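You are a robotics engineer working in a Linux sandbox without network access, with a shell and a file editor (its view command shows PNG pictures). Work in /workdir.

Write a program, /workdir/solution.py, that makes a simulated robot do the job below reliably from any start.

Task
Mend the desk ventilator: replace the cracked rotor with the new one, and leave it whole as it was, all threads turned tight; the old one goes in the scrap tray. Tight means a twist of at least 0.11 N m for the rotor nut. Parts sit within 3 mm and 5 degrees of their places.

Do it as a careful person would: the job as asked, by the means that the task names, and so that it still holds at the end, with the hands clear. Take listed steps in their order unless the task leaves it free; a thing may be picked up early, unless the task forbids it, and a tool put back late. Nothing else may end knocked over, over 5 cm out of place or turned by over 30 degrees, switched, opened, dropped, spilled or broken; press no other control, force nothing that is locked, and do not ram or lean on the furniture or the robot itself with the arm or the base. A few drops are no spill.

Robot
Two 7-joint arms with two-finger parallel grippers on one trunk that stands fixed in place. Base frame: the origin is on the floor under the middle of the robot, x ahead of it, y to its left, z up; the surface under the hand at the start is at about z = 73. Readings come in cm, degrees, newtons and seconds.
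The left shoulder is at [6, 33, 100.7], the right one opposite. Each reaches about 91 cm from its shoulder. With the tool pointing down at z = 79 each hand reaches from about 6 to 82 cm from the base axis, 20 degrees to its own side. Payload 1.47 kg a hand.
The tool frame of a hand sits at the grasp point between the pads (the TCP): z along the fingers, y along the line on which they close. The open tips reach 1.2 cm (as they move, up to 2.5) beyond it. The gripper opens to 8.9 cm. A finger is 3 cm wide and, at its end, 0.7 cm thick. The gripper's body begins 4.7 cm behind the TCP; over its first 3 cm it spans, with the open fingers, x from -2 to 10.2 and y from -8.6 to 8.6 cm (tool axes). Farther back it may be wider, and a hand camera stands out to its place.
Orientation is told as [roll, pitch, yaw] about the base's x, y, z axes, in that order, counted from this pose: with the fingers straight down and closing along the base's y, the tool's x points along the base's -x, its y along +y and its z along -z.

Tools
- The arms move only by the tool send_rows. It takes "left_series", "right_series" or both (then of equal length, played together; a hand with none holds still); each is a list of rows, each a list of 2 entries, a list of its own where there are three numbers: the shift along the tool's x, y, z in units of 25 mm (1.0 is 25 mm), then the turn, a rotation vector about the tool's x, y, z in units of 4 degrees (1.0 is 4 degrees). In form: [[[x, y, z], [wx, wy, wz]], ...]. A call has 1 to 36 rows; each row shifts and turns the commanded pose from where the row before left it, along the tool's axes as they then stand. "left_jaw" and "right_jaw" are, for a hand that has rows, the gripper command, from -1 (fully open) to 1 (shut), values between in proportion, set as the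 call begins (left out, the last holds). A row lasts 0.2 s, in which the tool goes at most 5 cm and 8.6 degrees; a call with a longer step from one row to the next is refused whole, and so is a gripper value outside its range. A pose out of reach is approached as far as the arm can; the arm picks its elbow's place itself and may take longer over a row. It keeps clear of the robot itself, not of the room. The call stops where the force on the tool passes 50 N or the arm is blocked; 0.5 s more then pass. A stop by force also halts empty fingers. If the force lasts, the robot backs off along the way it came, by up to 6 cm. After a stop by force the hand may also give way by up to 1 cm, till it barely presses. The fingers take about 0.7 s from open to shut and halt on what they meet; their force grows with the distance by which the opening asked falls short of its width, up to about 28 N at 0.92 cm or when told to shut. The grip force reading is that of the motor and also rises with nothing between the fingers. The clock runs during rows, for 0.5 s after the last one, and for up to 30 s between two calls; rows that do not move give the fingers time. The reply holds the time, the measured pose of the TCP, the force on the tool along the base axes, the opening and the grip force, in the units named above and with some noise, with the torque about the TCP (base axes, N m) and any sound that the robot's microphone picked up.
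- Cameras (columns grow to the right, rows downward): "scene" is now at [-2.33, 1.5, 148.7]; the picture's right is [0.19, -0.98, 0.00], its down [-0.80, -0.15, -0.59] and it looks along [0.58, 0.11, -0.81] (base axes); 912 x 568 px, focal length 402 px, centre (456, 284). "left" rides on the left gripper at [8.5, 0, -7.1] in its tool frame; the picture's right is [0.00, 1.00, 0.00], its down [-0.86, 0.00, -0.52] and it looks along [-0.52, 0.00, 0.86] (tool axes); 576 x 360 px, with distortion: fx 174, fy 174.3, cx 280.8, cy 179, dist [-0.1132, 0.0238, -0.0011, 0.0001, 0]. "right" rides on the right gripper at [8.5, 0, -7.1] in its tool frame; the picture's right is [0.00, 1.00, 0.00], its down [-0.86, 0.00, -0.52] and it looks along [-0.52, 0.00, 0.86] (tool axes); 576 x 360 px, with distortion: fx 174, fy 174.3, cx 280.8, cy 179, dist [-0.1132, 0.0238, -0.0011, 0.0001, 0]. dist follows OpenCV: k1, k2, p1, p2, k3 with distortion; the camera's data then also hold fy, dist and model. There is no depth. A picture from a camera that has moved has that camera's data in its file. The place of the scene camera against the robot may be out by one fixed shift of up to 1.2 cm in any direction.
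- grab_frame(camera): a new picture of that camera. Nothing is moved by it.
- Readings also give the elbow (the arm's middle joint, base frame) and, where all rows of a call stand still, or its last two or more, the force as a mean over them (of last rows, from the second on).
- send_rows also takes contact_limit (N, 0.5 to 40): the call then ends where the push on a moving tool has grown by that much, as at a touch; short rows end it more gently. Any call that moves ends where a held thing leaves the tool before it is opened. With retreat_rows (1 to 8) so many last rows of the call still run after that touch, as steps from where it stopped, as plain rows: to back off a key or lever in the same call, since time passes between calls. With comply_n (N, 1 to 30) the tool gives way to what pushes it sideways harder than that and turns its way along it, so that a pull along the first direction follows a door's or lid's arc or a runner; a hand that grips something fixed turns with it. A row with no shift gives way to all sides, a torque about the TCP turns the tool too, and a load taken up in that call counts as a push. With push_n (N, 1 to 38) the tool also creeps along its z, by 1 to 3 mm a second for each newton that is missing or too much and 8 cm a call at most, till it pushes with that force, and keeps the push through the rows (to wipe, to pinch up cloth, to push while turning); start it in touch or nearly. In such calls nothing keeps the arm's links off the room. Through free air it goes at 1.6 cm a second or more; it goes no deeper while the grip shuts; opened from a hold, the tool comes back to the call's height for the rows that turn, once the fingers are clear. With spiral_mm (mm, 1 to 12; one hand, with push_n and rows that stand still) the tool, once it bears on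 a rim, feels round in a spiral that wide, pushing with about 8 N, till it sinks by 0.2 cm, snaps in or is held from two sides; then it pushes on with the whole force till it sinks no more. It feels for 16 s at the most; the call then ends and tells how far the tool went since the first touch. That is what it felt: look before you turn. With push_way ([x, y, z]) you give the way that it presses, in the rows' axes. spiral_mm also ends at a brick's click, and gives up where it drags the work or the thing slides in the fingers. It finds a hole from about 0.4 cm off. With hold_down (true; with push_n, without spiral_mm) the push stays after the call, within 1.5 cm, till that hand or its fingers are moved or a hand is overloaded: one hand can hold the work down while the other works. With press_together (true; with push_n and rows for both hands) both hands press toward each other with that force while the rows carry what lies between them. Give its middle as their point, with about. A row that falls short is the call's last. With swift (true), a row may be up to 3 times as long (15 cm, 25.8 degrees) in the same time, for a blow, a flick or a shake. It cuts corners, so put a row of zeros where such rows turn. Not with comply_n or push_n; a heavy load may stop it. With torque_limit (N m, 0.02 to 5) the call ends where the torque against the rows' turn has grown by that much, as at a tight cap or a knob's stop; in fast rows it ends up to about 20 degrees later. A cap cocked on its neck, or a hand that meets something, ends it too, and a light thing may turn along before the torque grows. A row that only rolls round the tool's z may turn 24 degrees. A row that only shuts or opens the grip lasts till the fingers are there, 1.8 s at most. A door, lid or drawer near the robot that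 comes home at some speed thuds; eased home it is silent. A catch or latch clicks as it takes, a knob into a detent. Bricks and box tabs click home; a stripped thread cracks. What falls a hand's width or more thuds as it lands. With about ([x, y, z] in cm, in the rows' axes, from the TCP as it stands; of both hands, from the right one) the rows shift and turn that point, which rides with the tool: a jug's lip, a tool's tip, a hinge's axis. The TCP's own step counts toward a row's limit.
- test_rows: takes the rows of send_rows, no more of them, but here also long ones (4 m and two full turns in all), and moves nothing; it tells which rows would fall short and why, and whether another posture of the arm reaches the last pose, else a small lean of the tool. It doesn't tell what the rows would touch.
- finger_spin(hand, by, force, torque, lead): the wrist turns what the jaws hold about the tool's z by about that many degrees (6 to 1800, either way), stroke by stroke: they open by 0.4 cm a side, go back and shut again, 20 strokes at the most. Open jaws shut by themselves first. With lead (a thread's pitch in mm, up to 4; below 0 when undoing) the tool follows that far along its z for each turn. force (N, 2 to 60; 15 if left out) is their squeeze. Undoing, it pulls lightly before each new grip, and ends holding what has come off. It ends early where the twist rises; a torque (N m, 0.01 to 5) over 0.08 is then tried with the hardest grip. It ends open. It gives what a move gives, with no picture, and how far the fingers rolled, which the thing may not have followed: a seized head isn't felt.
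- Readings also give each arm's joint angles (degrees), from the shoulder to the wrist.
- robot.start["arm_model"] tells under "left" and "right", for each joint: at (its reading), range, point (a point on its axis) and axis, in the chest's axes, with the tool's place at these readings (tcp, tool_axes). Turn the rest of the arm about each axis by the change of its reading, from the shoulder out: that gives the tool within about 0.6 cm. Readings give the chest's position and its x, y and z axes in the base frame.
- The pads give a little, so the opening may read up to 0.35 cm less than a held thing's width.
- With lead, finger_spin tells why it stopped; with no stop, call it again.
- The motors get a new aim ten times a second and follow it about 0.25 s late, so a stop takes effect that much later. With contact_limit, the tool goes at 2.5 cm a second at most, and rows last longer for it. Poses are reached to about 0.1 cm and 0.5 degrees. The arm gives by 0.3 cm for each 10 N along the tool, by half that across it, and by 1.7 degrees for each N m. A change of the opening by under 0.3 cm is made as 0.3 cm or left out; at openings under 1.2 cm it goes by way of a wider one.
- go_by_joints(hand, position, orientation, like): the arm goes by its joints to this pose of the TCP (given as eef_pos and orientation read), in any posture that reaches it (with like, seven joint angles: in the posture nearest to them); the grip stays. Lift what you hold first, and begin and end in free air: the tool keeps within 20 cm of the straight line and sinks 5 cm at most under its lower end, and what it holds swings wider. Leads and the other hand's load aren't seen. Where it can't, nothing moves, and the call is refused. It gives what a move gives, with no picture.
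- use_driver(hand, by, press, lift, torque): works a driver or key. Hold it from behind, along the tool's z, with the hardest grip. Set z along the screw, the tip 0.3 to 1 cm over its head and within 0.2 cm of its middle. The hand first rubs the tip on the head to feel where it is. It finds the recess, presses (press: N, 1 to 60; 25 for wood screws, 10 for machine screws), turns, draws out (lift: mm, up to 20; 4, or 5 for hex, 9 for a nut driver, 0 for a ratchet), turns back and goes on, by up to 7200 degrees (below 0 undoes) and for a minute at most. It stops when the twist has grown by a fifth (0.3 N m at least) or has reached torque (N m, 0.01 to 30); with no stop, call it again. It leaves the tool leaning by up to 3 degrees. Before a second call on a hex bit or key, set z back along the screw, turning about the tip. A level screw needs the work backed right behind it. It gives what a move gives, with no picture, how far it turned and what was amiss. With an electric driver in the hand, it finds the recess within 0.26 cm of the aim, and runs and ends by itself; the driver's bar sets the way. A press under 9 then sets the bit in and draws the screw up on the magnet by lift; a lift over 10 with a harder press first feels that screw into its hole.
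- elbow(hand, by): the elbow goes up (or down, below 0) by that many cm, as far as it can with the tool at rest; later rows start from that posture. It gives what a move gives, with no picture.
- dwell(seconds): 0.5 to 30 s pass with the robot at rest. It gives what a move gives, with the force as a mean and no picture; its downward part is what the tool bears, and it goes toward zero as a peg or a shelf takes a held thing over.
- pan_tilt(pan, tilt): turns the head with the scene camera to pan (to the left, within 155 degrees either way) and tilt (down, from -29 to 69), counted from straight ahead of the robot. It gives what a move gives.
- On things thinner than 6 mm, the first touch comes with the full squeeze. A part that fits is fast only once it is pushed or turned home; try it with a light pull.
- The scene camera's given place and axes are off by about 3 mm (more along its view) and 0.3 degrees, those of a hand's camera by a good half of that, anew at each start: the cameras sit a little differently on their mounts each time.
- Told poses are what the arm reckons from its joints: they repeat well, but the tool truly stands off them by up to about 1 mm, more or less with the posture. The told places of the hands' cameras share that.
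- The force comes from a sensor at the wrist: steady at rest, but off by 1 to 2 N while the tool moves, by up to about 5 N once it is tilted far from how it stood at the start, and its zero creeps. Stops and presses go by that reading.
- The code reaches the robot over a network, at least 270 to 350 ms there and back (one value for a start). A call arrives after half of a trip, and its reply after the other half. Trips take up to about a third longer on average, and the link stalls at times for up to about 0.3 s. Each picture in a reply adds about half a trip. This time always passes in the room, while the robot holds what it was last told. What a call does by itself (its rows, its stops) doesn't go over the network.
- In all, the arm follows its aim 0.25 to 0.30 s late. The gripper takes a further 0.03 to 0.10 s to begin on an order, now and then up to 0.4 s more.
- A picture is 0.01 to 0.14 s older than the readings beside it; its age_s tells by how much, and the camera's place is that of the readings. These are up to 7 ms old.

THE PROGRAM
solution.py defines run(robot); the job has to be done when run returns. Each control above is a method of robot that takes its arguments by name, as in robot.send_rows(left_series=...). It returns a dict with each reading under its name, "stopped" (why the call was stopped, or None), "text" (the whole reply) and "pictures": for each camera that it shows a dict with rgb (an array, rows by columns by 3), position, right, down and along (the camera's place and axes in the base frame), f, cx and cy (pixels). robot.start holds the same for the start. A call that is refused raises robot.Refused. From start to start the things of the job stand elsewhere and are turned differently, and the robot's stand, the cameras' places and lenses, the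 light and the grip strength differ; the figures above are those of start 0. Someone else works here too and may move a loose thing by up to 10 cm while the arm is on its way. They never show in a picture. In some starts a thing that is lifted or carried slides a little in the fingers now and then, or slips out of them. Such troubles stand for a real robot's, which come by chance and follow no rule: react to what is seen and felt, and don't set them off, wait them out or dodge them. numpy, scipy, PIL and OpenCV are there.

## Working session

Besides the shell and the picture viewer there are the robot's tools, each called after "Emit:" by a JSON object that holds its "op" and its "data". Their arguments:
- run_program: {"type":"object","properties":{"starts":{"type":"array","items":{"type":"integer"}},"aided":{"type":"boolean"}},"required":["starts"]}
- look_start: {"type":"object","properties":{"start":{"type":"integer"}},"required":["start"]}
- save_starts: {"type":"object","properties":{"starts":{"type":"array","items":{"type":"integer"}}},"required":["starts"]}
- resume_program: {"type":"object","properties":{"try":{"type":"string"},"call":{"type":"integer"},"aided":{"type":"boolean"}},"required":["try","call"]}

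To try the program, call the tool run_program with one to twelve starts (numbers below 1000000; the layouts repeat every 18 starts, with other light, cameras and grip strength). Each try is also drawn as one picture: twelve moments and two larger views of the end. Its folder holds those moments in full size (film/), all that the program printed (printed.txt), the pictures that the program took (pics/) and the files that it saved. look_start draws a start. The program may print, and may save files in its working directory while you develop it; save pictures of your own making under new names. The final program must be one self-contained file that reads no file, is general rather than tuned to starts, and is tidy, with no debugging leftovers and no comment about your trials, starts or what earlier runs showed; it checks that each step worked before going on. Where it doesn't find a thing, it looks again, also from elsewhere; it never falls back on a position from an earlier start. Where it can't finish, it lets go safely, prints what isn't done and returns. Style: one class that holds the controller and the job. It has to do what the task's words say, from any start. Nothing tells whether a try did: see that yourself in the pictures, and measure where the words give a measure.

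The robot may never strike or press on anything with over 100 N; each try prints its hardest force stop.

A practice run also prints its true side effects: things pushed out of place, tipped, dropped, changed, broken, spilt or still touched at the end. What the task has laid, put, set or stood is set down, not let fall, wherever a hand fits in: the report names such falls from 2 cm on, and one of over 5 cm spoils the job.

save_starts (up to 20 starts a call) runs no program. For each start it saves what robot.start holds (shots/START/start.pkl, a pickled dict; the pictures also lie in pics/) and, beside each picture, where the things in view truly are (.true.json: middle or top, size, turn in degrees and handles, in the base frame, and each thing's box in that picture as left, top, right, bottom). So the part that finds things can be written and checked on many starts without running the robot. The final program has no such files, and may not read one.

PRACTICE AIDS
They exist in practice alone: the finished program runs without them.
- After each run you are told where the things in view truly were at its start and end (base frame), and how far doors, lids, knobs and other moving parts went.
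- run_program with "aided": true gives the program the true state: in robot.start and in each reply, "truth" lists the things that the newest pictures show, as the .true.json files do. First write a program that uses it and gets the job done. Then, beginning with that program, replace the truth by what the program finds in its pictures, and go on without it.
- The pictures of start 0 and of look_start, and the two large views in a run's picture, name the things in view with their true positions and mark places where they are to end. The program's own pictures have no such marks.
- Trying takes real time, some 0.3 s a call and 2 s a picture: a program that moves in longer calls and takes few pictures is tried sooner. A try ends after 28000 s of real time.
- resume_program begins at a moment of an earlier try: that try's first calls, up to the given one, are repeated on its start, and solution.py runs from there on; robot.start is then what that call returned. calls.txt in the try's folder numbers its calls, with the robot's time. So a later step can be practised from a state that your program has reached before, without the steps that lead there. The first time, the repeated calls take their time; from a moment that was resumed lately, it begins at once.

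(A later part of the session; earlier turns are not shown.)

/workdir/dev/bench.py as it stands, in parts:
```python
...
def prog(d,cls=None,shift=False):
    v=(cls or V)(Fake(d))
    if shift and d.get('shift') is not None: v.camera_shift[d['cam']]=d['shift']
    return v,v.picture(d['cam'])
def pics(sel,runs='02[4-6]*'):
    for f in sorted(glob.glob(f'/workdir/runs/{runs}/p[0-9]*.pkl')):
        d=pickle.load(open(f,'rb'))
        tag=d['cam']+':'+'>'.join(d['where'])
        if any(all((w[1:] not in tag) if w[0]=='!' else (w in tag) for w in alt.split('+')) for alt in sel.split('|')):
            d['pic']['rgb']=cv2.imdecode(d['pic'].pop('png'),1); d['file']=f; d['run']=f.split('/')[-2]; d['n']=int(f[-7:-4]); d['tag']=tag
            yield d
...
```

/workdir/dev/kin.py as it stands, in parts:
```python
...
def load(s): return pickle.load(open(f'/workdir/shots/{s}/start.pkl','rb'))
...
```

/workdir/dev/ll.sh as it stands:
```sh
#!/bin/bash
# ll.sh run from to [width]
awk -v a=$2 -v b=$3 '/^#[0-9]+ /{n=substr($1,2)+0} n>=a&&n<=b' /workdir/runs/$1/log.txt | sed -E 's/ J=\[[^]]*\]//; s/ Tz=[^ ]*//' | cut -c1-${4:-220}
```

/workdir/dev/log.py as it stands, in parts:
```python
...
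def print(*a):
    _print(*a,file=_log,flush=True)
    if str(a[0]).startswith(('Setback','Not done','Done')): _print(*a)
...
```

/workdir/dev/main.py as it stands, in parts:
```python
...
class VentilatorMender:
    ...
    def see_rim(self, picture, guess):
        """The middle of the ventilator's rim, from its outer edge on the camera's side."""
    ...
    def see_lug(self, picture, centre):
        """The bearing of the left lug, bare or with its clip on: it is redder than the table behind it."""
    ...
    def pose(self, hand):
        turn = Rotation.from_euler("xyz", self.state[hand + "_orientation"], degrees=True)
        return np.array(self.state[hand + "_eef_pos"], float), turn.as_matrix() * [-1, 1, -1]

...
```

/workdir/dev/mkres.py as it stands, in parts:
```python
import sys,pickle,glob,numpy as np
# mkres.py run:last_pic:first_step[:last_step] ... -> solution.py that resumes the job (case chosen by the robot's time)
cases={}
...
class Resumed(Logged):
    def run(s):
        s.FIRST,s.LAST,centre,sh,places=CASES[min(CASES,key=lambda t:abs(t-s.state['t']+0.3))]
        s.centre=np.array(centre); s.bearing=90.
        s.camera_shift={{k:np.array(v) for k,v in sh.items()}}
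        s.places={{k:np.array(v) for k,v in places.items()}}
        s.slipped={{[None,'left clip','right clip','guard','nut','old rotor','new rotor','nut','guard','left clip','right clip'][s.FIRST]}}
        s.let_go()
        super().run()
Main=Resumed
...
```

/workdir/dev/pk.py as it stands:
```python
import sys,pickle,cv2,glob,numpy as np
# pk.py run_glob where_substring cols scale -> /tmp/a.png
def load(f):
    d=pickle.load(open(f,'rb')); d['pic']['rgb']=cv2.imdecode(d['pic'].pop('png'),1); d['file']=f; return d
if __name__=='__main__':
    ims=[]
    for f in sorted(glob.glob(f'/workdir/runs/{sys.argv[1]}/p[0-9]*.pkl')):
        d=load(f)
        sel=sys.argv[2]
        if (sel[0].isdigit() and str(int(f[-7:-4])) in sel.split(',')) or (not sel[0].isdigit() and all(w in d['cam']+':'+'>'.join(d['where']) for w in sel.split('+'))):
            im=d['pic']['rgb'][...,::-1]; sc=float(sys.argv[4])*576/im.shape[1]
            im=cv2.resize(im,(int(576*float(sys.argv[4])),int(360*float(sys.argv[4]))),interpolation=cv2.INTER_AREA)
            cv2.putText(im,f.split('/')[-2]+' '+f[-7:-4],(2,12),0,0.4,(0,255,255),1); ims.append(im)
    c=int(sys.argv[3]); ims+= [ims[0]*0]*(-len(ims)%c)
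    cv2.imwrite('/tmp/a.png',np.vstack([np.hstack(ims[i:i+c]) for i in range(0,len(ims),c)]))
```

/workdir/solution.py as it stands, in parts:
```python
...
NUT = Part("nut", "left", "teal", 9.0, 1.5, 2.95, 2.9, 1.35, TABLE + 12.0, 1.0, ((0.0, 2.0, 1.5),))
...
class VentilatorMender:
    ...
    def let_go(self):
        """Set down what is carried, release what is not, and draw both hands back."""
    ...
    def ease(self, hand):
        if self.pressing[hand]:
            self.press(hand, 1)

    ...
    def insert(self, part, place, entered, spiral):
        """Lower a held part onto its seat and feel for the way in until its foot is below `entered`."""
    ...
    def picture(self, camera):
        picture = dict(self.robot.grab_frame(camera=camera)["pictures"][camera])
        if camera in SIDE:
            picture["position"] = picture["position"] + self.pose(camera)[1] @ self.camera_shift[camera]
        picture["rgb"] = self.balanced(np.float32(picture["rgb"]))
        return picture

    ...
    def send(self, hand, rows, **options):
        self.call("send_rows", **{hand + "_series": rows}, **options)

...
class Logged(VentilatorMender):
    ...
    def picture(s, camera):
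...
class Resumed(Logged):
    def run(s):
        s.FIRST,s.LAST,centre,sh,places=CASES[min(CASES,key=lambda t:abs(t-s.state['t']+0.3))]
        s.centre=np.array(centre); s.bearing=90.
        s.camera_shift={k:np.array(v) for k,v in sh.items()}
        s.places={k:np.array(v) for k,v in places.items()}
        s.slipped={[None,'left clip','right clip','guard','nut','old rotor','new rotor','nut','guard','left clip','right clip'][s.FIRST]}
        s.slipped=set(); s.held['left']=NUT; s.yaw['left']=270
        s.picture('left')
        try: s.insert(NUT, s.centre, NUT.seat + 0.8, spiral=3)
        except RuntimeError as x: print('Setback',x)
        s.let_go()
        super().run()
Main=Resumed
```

Emit:
{"op": "resume_program", "data": {"try": "055_start511", "call": 369, "aided": true}}

```text
start 511: the program ran to its end; ended at 1600 s after 159 calls; force stops 0; side effects: none; picture: runs/056_start511/film.png
truly, at the start (base frame, cm): new rotor middle [41.8, 26.5, 74.4], turned 166.0 degrees; front guard middle [64.0, 8.0, 87.9], turned -90.0 degrees; rotor nut middle [64.0, 8.0, 86.0], turned -90.0 degrees; guard clip middle [64.0, 18.8, 87.2], turned -90.0 degrees; guard clip middle [64.0, -2.8, 87.2], turned -90.0 degrees; cracked rotor middle [64.0, 7.4, 83.6], turned -90.0 degrees; scrap top [79.7, 33.5, 73.4], turned -100.0 degrees; herring can middle [58.7, -16.3, 77.8], turned -56.0 degrees; tomato paste can middle [58.7, -24.6, 77.8], turned -73.0 degrees; tomato paste can middle [67.0, -16.3, 77.8], turned -100.0 degrees; desk ventilator middle [64.0, 8.0, 80.1], turned -90.0 degrees; tomato paste can middle [67.0, -24.6, 77.8], turned -88.0 degrees; card tray middle [67.0, -20.5, 74.7], turned -90.0 degrees; herring can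 middle [75.3, -16.3, 77.8], turned -140.0 degrees; herring can middle [75.3, -24.6, 77.8], turned -139.0 degrees; divider middle [69.0, -32.7, 78.2], turned -90.0 degrees
truly, at the end (base frame, cm): new rotor middle [63.2, 8.3, 83.6], turned 162.0 degrees; front guard middle [63.7, 8.2, 87.9], turned -90.0 degrees; rotor nut middle [63.8, 8.1, 86.1], turned -68.0 degrees; guard clip middle [64.4, 18.9, 87.2], turned -136.0 degrees; guard clip middle [63.2, -2.6, 87.2], turned 50.0 degrees; cracked rotor middle [80.3, 32.8, 74.8], turned -68.0 degrees; scrap top [79.7, 33.5, 73.4], turned -100.0 degrees; tomato paste can middle [58.7, -24.6, 77.8], turned -73.0 degrees; desk ventilator middle [63.8, 8.1, 80.1], turned -93.0 degrees; divider middle [69.0, -38.3, 78.2], turned -90.0 degrees; divider middle [69.0, -35.5, 78.2], turned -90.0 degrees; divider middle [69.0, -32.7, 78.2], turned -90.0 degrees; tomato paste can middle [67.0, -24.6, 77.8], turned -88.0 degrees; divider block middle [69.0, -35.5, 74.2], turned 0.0 degrees; herring can middle [58.7, -16.3, 77.8], turned -56.0 degrees; tomato paste can middle [67.0, -16.3, 77.8], turned -100.0 degrees
Setback the nut does not go onto its seat
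Done.
```

```bash
cd /workdir && dev/ll.sh 056_start511 1 18 260; python - <<'EOF'
import pickle
d=pickle.load(open('/workdir/runs/056_start511/p001.pkl','rb'))
for t in d['truth']:
    if t['name'] in('rotor nut','desk ventilator','new rotor'): print({k:v for k,v in t.items() if k!='box'})
print(d['state']['left_eef_pos'])
EOF
```

```text
#1 PIC 1 left 
      CLIP [43.1, 11.5, 74.0] 0
      CLIP [45.0, -19.0, 74.0] 0
#2 1061.1 insert>travel l  p=[63.88,7.88,94.96] o=[0.0,0.0,-89.9] F=[0.2,-0.6,0.6] gap=2.88 E=25 inhand [0.12,0.02,2.86] tilt 0 
#3 1064.0 insert>settle>approach l  p=[63.97,7.89,90.03] o=[-0.1,0.0,-89.8] F=[0.3,-0.6,0.8] gap=2.88 E=25 inhand [0.11,0.04,2.83] tilt 0 
#4 1065.8 insert>touch l  p=[63.97,7.94,89.5] o=[0.0,0.0,-89.8] F=[0.2,-0.4,1.0] gap=2.88 E=25 inhand [0.06,0.03,2.9] tilt 0 ['TOUCH']
#5 1083.3 insert l {'push_n': 5,'spiral_mm': 3} p=[63.66,7.87,89.59] o=[0.9,-0.2,-92.7] F=[6.5,-2.5,1.9] gap=2.88 E=25 inhand [0.15,0.09,2.89] tilt 1 ['the left tool went since the first touch: [-0.29,-0.07,0.09]']
#6 1087.3 insert>ease>press l {'push_n': 1} p=[63.88,7.82,89.5] o=[0.1,-0.1,-92.8] F=[-0.9,-0.2,0.7] gap=2.88 E=25 inhand [0.09,0.01,2.9] tilt 0 
#7 1104.8 insert l {'push_n': 5,'spiral_mm': 3} p=[63.72,7.92,89.51] o=[0.1,-0.1,-93.5] F=[6.1,2.6,4.4] gap=2.88 E=25 inhand [0.09,0.07,2.81] tilt 0 ['the left tool went since the first touch: [-0.16,0.11,0.02]']
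#8 1108.7 insert>ease>press l {'push_n': 1} p=[63.77,7.95,89.49] o=[-0.2,-0.2,-93.7] F=[0.9,0.0,1.2] gap=2.88 E=25 inhand [0.06,0.04,2.89] tilt 0 
#9 1110.5 insert>take>shift l  p=[63.78,7.98,90.29] o=[-0.2,-0.2,-93.7] F=[0.3,-0.6,0.7] gap=2.88 E=25 
#10 1112.0 insert>take>rise>shift l  p=[63.8,7.98,94.98] o=[-0.3,-0.2,-93.7] F=[0.3,-0.2,0.5] gap=2.88 E=25 inhand [0.13,0.01,3.08] tilt 0 
Setback the nut does not go onto its seat
#11 1113.3 let_go>park>free_place>scene l  p=[63.81,7.97,95.0] o=[-0.2,-0.2,-93.7] F=[0.2,-0.5,0.7] gap=2.88 E=25 inhand [0.15,0.09,3.1] tilt 0 
#12 PIC 2 scene let_go>park>free_place>scene
      CHANGED desk ventilator [64.0, 8.0, 80.1] -90.0 -> [63.8, 8.0, 80.1] -93.0 0
#13 1117.0 let_go>park>travel l  p=[43.03,18.54,94.97] o=[-0.3,-0.1,-90.2] F=[0.7,-0.5,0.8] gap=2.88 E=33 inhand [0.07,-0.01,3.07] tilt 0 
#14 1119.0 let_go>park>set_down l  p=[43.09,18.59,83.95] o=[0.1,0.0,-90.2] F=[0.6,-0.7,0.9] gap=2.88 E=31 inhand [0.01,0.0,3.15] tilt 0 
#15 1122.5 let_go>park>set_down l  p=[42.88,18.44,77.84] o=[0.0,0.0,-90.2] F=[0.2,-0.5,0.8] gap=2.88 E=30 inhand [0.06,0.02,3.14] tilt 0 
#16 1124.5 let_go>park>set_down>touch l  p=[42.94,18.41,77.11] o=[0.0,0.0,-90.2] F=[0.2,-0.9,0.7] gap=2.88 E=29 inhand [0.09,0.06,3.11] tilt 0 ['TOUCH']
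#17 1125.9 let_go>park>set_down>release>jaw l  p=[42.94,18.41,77.11] o=[0.0,0.0,-90.2] F=[0.4,-0.6,0.7] gap=4.48 E=29 
#18 1127.4 let_go>park>set_down>release>back_off l  p=[42.88,18.44,80.14] o=[0.1,0.0,-90.2] F=[0.2,-0.5,0.9] gap=4.48 E=30 
{'name': 'new rotor', 'centre': [63.4, 8.2, 83.6], 'size': [13.9, 14.5, 2.8], 'yaw': 166.0, 'tilt': 0, 'foot_top_z': [82.2, 85.0]}
{'name': 'rotor nut', 'centre': [64.0, 8.1, 92.1], 'size': [3.0, 3.0, 2.0], 'yaw': -75.0, 'tilt': 0, 'foot_top_z': [91.1, 93.1]}
{'name': 'desk ventilator', 'centre': [64.0, 8.0, 80.1], 'size': [24.0, 20.2, 14.3], 'yaw': -90.0, 'tilt': 0, 'foot_top_z': [73.0, 87.3]}
[64.04, 8.02, 94.99]
```

```bash
cd /workdir && python dev/mkres.py 055_start511:59:7:8 && python - <<'EOF'
s=open('solution.py').read()
s=s.replace('''        s.let_go()
        super().run()''','''        s.slipped=set(); s.held['left']=NUT; s.yaw['left']=270
        s.picture('left')
        def take(hand,part,guided):
            del s.take
            s.send('left',[[[0,0,0],[0,0,1.5]]]*5,push_n=5); s.pressing['left']=True; s.ease('left')
            s.take(hand,part,guided)
        s.take=take
        try: s.insert(NUT, s.centre, NUT.seat + 0.8, spiral=3)
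        except RuntimeError as x: print('Setback',x)
        s.let_go()
        super().run()''')
open('solution.py','w').write(s)
EOF
```

```text
055_start511 ['#363'] 1044.7
```

Emit:
{"op": "resume_program", "data": {"try": "055_start511", "call": 369, "aided": true}}

```text
start 511: the program ran to its end; ended at 1336 s after 51 calls; force stops 0; side effects: none; picture: runs/057_start511/film.png
truly, at the start (base frame, cm): new rotor middle [41.8, 26.5, 74.4], turned 166.0 degrees; front guard middle [64.0, 8.0, 87.9], turned -90.0 degrees; rotor nut middle [64.0, 8.0, 86.0], turned -90.0 degrees; guard clip middle [64.0, 18.8, 87.2], turned -90.0 degrees; guard clip middle [64.0, -2.8, 87.2], turned -90.0 degrees; cracked rotor middle [64.0, 7.4, 83.6], turned -90.0 degrees; scrap top [79.7, 33.5, 73.4], turned -100.0 degrees; herring can middle [58.7, -16.3, 77.8], turned -56.0 degrees; tomato paste can middle [58.7, -24.6, 77.8], turned -73.0 degrees; tomato paste can middle [67.0, -16.3, 77.8], turned -100.0 degrees; desk ventilator middle [64.0, 8.0, 80.1], turned -90.0 degrees; tomato paste can middle [67.0, -24.6, 77.8], turned -88.0 degrees; card tray middle [67.0, -20.5, 74.7], turned -90.0 degrees; herring can middle [75.3, -16.3, 77.8], turned -140.0 degrees; herring can middle [75.3, -24.6, 77.8], turned -139.0 degrees; divider middle [69.0, -32.7, 78.2], turned -90.0 degrees
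truly, at the end (base frame, cm): new rotor middle [63.6, 8.2, 83.6], turned 166.0 degrees; front guard middle [40.0, -4.0, 75.4], turned -105.0 degrees; rotor nut middle [64.2, 8.1, 86.1], turned -69.0 degrees; guard clip middle [43.1, 11.5, 74.0], turned -135.0 degrees; guard clip middle [45.0, -19.0, 74.0], turned 50.0 degrees; cracked rotor middle [80.3, 32.8, 74.8], turned -68.0 degrees; scrap top [79.7, 33.5, 73.4], turned -100.0 degrees; tomato paste can middle [58.7, -24.6, 77.8], turned -73.0 degrees; desk ventilator middle [64.2, 8.1, 80.1], turned -90.0 degrees; divider middle [69.0, -38.3, 78.2], turned -90.0 degrees; divider middle [69.0, -35.5, 78.2], turned -90.0 degrees; divider middle [69.0, -32.7, 78.2], turned -90.0 degrees; tomato paste can middle [67.0, -24.6, 77.8], turned -88.0 degrees; divider block middle [69.0, -35.5, 74.2], turned 0.0 degrees; herring can middle [58.7, -16.3, 77.8], turned -56.0 degrees; tomato paste can middle [67.0, -16.3, 77.8], turned -100.0 degrees
Setback the nut holds fast to the ventilator
Done.
```

```bash
cd /workdir && dev/ll.sh 057_start511 8 60 200 | grep -v "tighten_nut l\|jaw"
```

```text
#8 1108.5 insert>ease>press l {'push_n': 1} p=[64.15,8.09,89.49] o=[0.8,0.4,-93.3] F=[-1.5,-0.2,1.0] gap=2.88 E=25 inhand [0.09,0.0,2.89] tilt 0 
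#9 1110.5 insert>take l {'push_n': 5} p=[64.16,8.09,89.48] o=[0.8,0.6,-123.4] F=[-1.9,0.1,3.3] gap=2.88 E=26 inhand [0.14,0.02,2.88] tilt 0 
#10 1114.4 insert>take>ease>press l {'push_n': 1} p=[64.15,8.09,89.48] o=[0.8,0.7,-123.4] F=[0.3,-0.3,0.9] gap=2.88 E=26 inhand [0.14,0.02,2.88] tilt 0 
#11 1116.1 insert>take>take>shift l  p=[64.07,7.97,89.89] o=[0.7,0.7,-123.4] F=[0.3,-0.5,-9.2] gap=2.88 E=26 
#12 1118.2 insert>take>take>shift l  p=[64.14,8.02,89.49] o=[0.8,0.7,-123.4] F=[-1.6,0.1,-1.7] gap=2.88 E=26 
Setback the nut holds fast to the ventilator
#14 1121.3 let_go>withdraw>release>back_off l  p=[64.09,7.98,92.51] o=[1.0,0.8,-123.4] F=[0.3,-0.4,0.7] gap=4.48 E=26 
#15 1122.6 let_go>rest>rise>shift l  p=[64.06,8.03,94.94] o=[0.9,0.8,-123.4] F=[0.3,-0.6,0.7] gap=4.48 E=26 
#16 1125.9 let_go>rest l  p=[43.95,21.94,103.91] o=[0.1,-0.2,-90.0] F=[0.4,-0.6,0.7] gap=4.48 E=34 
#17 1129.8 fit_nut>survey>measure>travel l  p=[64.01,8.1,97.15] o=[0.1,-0.2,-90.0] F=[0.2,-0.4,0.7] gap=4.48 E=26 
#19 1134.1 fit_nut>survey>measure>approach l  p=[63.97,7.96,94.38] o=[0.1,-0.2,-90.0] F=[0.2,-0.7,0.9] gap=6.02 E=26 
#20 PIC 2 left fit_nut>survey>measure
      CHANGED rotor nut [64.0, 8.1, 92.1] -75.0 -> [64.2, 8.1, 86.6] -108.0 0
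#22 1138.8 fit_nut>grip>settle>approach l  p=[64.1,8.06,90.68] o=[0.1,-0.2,-90.0] F=[0.3,-0.2,0.8] gap=4.99 E=25 
#23 1139.9 fit_nut>grip>settle l  p=[64.09,7.92,90.71] o=[0.1,-0.2,-90.0] F=[0.1,-0.2,0.8] gap=4.99 E=25 
#24 1141.1 fit_nut>grip>settle l  p=[64.11,7.95,90.72] o=[0.1,-0.2,-90.0] F=[0.2,-0.3,0.9] gap=4.99 E=25 
#25 1143.2 fit_nut>grip l  p=[64.15,8.05,88.15] o=[0.1,-0.2,-90.0] F=[0.2,-0.4,0.5] gap=4.99 E=25 
#27 1211.2 fit_nut>spin l {'by': 1800,'torque': 0.07} p=[64.17,8.0,88.12] o=[0.3,-0.8,-20.5] F=[0.3,-0.6,1.0] gap=4.45 E=31 ['fingers rolled: 1190.0','strokes: 7']
#28 1274.9 fit_nut>spin l {'by': 1800,'torque': 0.07} p=[64.16,8.14,87.9] o=[-0.1,-0.8,-21.2] F=[0.6,-0.6,0.7] gap=4.45 E=31 ['fingers rolled: 900.0','strokes: 6']
#29 1295.5 fit_nut>spin l {'by': 1800,'torque': 0.07} p=[64.13,8.07,87.94] o=[-0.1,0.8,139.6] F=[0.4,-0.5,0.5] gap=4.45 E=26 ['fingers rolled: 10.0','strokes: 2','stopped: the twist at the wrist rose 
#31 1298.6 fit_nut>release>back_off l  p=[64.11,8.09,90.94] o=[-0.1,0.8,139.5] F=[0.3,-0.7,0.6] gap=6.05 E=26 
#32 1300.1 fit_nut>survey>measure>travel>rest>rise>shift l  p=[64.07,8.05,94.97] o=[-0.1,0.8,139.5] F=[0.4,-0.6,0.8] gap=6.05 E=26 
#33 1303.5 fit_nut>survey>measure>travel>rest>swing l  p=[44.0,22.01,104.03] o=[0.0,0.0,-90.0] F=[0.4,-0.8,1.0] gap=6.05 E=34 
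#34 1306.7 fit_nut>survey>measure>travel l  p=[64.12,7.99,97.02] o=[-0.1,0.0,-90.1] F=[0.2,-0.8,0.8] gap=6.05 E=25 
#35 1308.8 fit_nut>survey>measure>approach l  p=[64.12,8.01,94.26] o=[-0.1,0.0,-90.1] F=[0.4,-0.6,0.9] gap=6.05 E=25 
#36 PIC 3 left fit_nut>survey>measure
      CHANGED rotor nut [64.2, 8.1, 86.6] -108.0 -> [64.2, 8.2, 86.1] -57.0 0
#39 1315.2 fit_nut>tighten_nut>grip>settle>approach l  p=[64.19,8.04,90.4] o=[-0.1,0.0,-90.0] F=[0.2,-0.7,0.5] gap=4.93 E=25 
#40 1317.3 fit_nut>tighten_nut>grip l  p=[64.09,8.06,87.9] o=[-0.1,0.0,-90.0] F=[0.3,-0.8,0.5] gap=4.93 E=25 
#47 1329.4 fit_nut>tighten_nut>release>back_off l  p=[64.1,8.02,90.84] o=[0.1,-0.1,-102.8] F=[0.3,-0.5,0.6] gap=4.61 E=26 
#49 1332.3 let_go>withdraw>release>back_off l  p=[64.06,8.05,93.89] o=[0.1,-0.1,-102.8] F=[0.3,-0.4,0.4] gap=6.21 E=26 
#50 1333.4 let_go>rest>rise>shift l  p=[64.06,8.06,94.93] o=[0.1,-0.1,-102.8] F=[0.2,-0.8,0.5] gap=6.21 E=26 
#51 1335.6 let_go>rest>swing l  p=[43.94,22.02,103.95] o=[-0.2,-0.1,-89.9] F=[0.3,-0.7,0.7] gap=6.21 E=34 
Done.
```

```bash
cd /workdir && cat dev/fumble.py; python - <<'EOF'
import re,glob,numpy as np
for f in sorted(glob.glob('/workdir/runs/0[2-9]*/log.txt')):
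    last=None; run=f.split('/')[-2]
    for l in open(f):
        if l[0]!='#' or ' p=' not in l: continue
        m=re.search(r'inhand (\[.*?\]) tilt (\w+)',l); w=l.split()[2]
        if w.endswith('set_down>touch') and run>'053' and 'TOUCH' in l and not m:
            z=eval(re.search(r' p=(\[.*?\])',l).group(1))[2]
            if not any(abs(z-a)<0.2 for a in(75.95,76.15,79.05,77.6)) and 'tip' not in w and 'scrap' not in w: print('   ',run,l.split()[0],w[-50:],z)
        if not m or 'left the tool' in l: last=None; continue
        c=np.array(eval(m[1]))
        if last is not None and 0.45<np.linalg.norm(c-last)<2.5 and run<'056': print(run,l.split()[0],w.split('>')[0],w[-30:],last.tolist(),c.tolist(),m[2],re.search(r'gap=\S+',l)[0])
        if last is None or np.linalg.norm(c-last)<2.5: last=c
EOF
```

```text
class Fumble(Logged):
    """Practice only: opens the jaws somewhere along chosen carries."""
    STEPS={'take the left clip off':('left clip',1),'take the right clip off':('right clip',1),'take the guard off':('guard',1),'unscrew the nut':('nut',1),
           'put the old rotor in the scrap tray':('old rotor',1),'fit the new rotor':('new rotor',-1),'screw the nut on tight':('nut',-1),'fit the guard':('guard',-1),
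           'fit the left clip':('left clip',-1),'fit the right clip':('right clip',-1)}
    armed=None
    def run(s):
        s.rng=np.random.default_rng(int(abs(sum(s.state['left_joint angles'])*10))+SEED)
        names=list(s.STEPS); s.chosen={names[i] for i in s.rng.choice(10,COUNT,replace=False,p=np.array(WEIGHTS)/sum(WEIGHTS))}
        super().run()
    def attempt(s,name,step):
        s.armed=None
        if name in s.chosen: s.armed=(*s.STEPS[name], s.rng.uniform(2,7) if s.rng.random()<0.45 else s.rng.uniform(7,22))
        ok=super().attempt(name,step)
        if name in s.chosen: print('Setback-test',name,'OK' if ok else 'FAILED','(no drop)' if s.armed else '')
        s.armed=None
        return ok
    def move(s,hand,point,axes=None,step=2.5,**o):
        part=s.held[hand]
        if part and s.armed and part.name==s.armed[0]:
            seat=np.append(s.peg(hand) if 'clip' in part.name else s.centre, part.seat+part.grip)
            start=s.pose(hand)[0]
            for f in np.linspace(0,1,60):
                p=start+f*(np.array(point)-start)
                if (np.linalg.norm(p-seat)-s.armed[2])*s.armed[1]>=0:
                    s.armed=None
                    super().move(hand,p,axes if f>0.5 else None,step,**o)
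                    s.held[hand]=None
                    s.send(hand,[STILL],**{hand+'_jaw':1-(part.width+2.5)/4.44})
                    s.send(hand,[STILL]*6)
                    r=s.pose(hand)[0]-np.append(s.centre,TABLE)
                    s.picture(hand)
                    c,t=s.true_xy(NAMES[part.name],np.array(s.pose(hand)[0]))
                    print('Setback-drop',part.name,'call',s.ncall,'from r=%.1f b=%.0f z=%.1f'%(np.hypot(*r[:2]),s.bearing_of(r)%360,r[2]),
                          '-> r=%.1f b=%.0f z=%.1f tilt %s'%(np.linalg.norm(c[:2]-s.centre),s.bearing_of(c[:2]-s.centre)%360,c[2]-TABLE,t.get('tilt')))
                    s.places[part.name]=s.pose(hand)[0][:2]; s.slipped.add(part.name)
                    raise RuntimeError(f'the {part.name} is not in the fingers')
        super().move(hand,point,axes,step,**o)
Main=Fumble
034_start18 #23 take_guard_off >lay_flat>park>free_place>rest [-0.06, 0.03, 3.7] [-0.06, 0.05, 4.27] 4 gap=4.03
036_start18 #25 take_guard_off ind_loose>lay_flat>park>travel [-0.56, 0.02, 3.81] [-0.58, -0.09, 4.47] 7 gap=4.0
037_start13 #193 scrap_old_rotor scrap_old_rotor>travel [-0.3, -0.05, 3.05] [-0.39, 0.01, 3.5] 1 gap=3.29
037_start2 #331 fit_guard fit_guard>insert>travel [0.06, 0.0, 3.8] [0.07, -0.01, 4.29] 0 gap=4.04
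043_start7 #43 take_guard_off ke_ready>turn_over>park>travel [0.24, -0.01, 3.39] [0.19, -0.04, 4.1] 1 gap=4.03
047_start14 #188 take_guard_off uard_off>put_aside>park>travel [0.03, 0.04, 3.75] [0.02, 0.03, 4.33] 0 gap=4.03
047_start8 #154 take_guard_off put_aside>park>free_place>rest [-0.25, -0.16, 3.82] [-0.13, 0.05, 4.41] 0 gap=4.03
    053_start28 #111 take_guard_off>put_aside>park>set_down>touch 79.47
    053_start30 #378 _clip>pick_up>make_ready>fetch>park>set_down>touch 77.12
    053_start37 #134 aside>pick_up>make_ready>fetch>park>set_down>touch 76.51
    055_start505 #129 unscrew_nut>put_aside>park>set_down>touch 75.74
    055_start511 #296 unscrew_nut>put_aside>park>set_down>touch 75.74
```

```bash
cd /workdir/dev && cat > t25.py <<'EOF'
from bench import *
from main import *
import re
last=None
for d in pics('survey',sys.argv[1]):
    if d['run']!=last: 
        T=[float(re.search(r'Tz=(\S+)',l)[1]) for l in open(f"/workdir/runs/{d['run']}/log.txt") if 'tighten_nut l' in l]
        print('\n',d['run'][9:],'twist',np.round(np.array(T[1:])-T[0],2).tolist() if T else '',end=' '); last=d['run']; b=90
    v,p=prog(d,shift=True); c=v.see_rim(p,v.pose('left')[0][:2])
    if c is None: continue
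    v.bearing=b; nb=v.see_lug(p,c)
    if abs(nb-b)>1.5: print(d['n'],d['where'][0],round(nb,1),end='; ')
    b=nb
EOF
python t25.py '055_*'
```

```text
 41 twist [0.1, 0.12, 0.17, 0.16, 0.15, 0.18] 
 42 twist [0.13, 0.16, 0.16, 0.14, 0.26] 33 fit_nut 85.4; 
 43 twist [0.13, 0.15, 0.15, 0.18] 
 44 twist  
 45 twist [0.12, 0.13, 0.16, 0.19] 
 46 twist [0.05, 0.06, 0.1, 0.11, 0.0, 0.08, 0.25] 
 47 twist [0.11, 0.14, 0.16, 0.19] 
 48 twist [0.11, 0.14, 0.18] 
 49 twist [0.12, 0.14, 0.15, 0.18] 
 505 twist [0.13, 0.15, 0.15, 0.2] 
 509 twist [0.1, 0.11, 0.11, 0.13, 0.09, 0.11, 0.12, 0.31] 33 fit_nut 81.3; 
 511 twist  
```

```bash
cd /workdir && cat runs/0[3-5]*/log.txt | grep -o "heard: [a-z, ]*" | sort | uniq -c; cat dev/rep.py; (cat dev/main.py dev/log.py dev/fumble.py; echo "SEED=11; COUNT=3; WEIGHTS=[2,2,0.7,1.5,0.7,0.7,1.2,0.5,1.3,1.3]") > solution.py
```

```text
    122 heard: pop
     84 heard: snap
     44 heard: thud
import sys,glob,re,numpy as np
# rep.py run_glob [v]: compact report
for f in sorted(glob.glob(f'/workdir/runs/{sys.argv[1]}/log.txt')):
    print('==',f.split('/')[-2]); E=0; n=''; hot=False
    for l in open(f):
        l=l.rstrip()
        m=re.match(r'#(\d+) ',l)
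        if m: n=m[1]
        if l.startswith(('Setback','Not done','Done')): print(n,l[:200]); hot=hot or 'Setback' in l; hot=hot and not l.startswith('Setback-test')
        elif len(sys.argv)>2 and re.match(r' +(FIND|MARK|FACE)',l): print(n,l.strip()[:170])
        elif 'CHANGED desk' in l and len(sys.argv)>2: print(n,l.strip())
        m=re.search(r'F=(\[.*?\])',l)
        if m and np.linalg.norm(eval(m[1]))>9 and 'press' not in l and 'spiral' not in l: print('   FORCE',re.sub(r' [oJ]=\[.*?\]','',l)[:200])
        m=re.search(r' l .*E=(\d+)',l)
        if m: E=max(E,int(m[1]))
    print('   calls',n,'max left elbow y',E)
```

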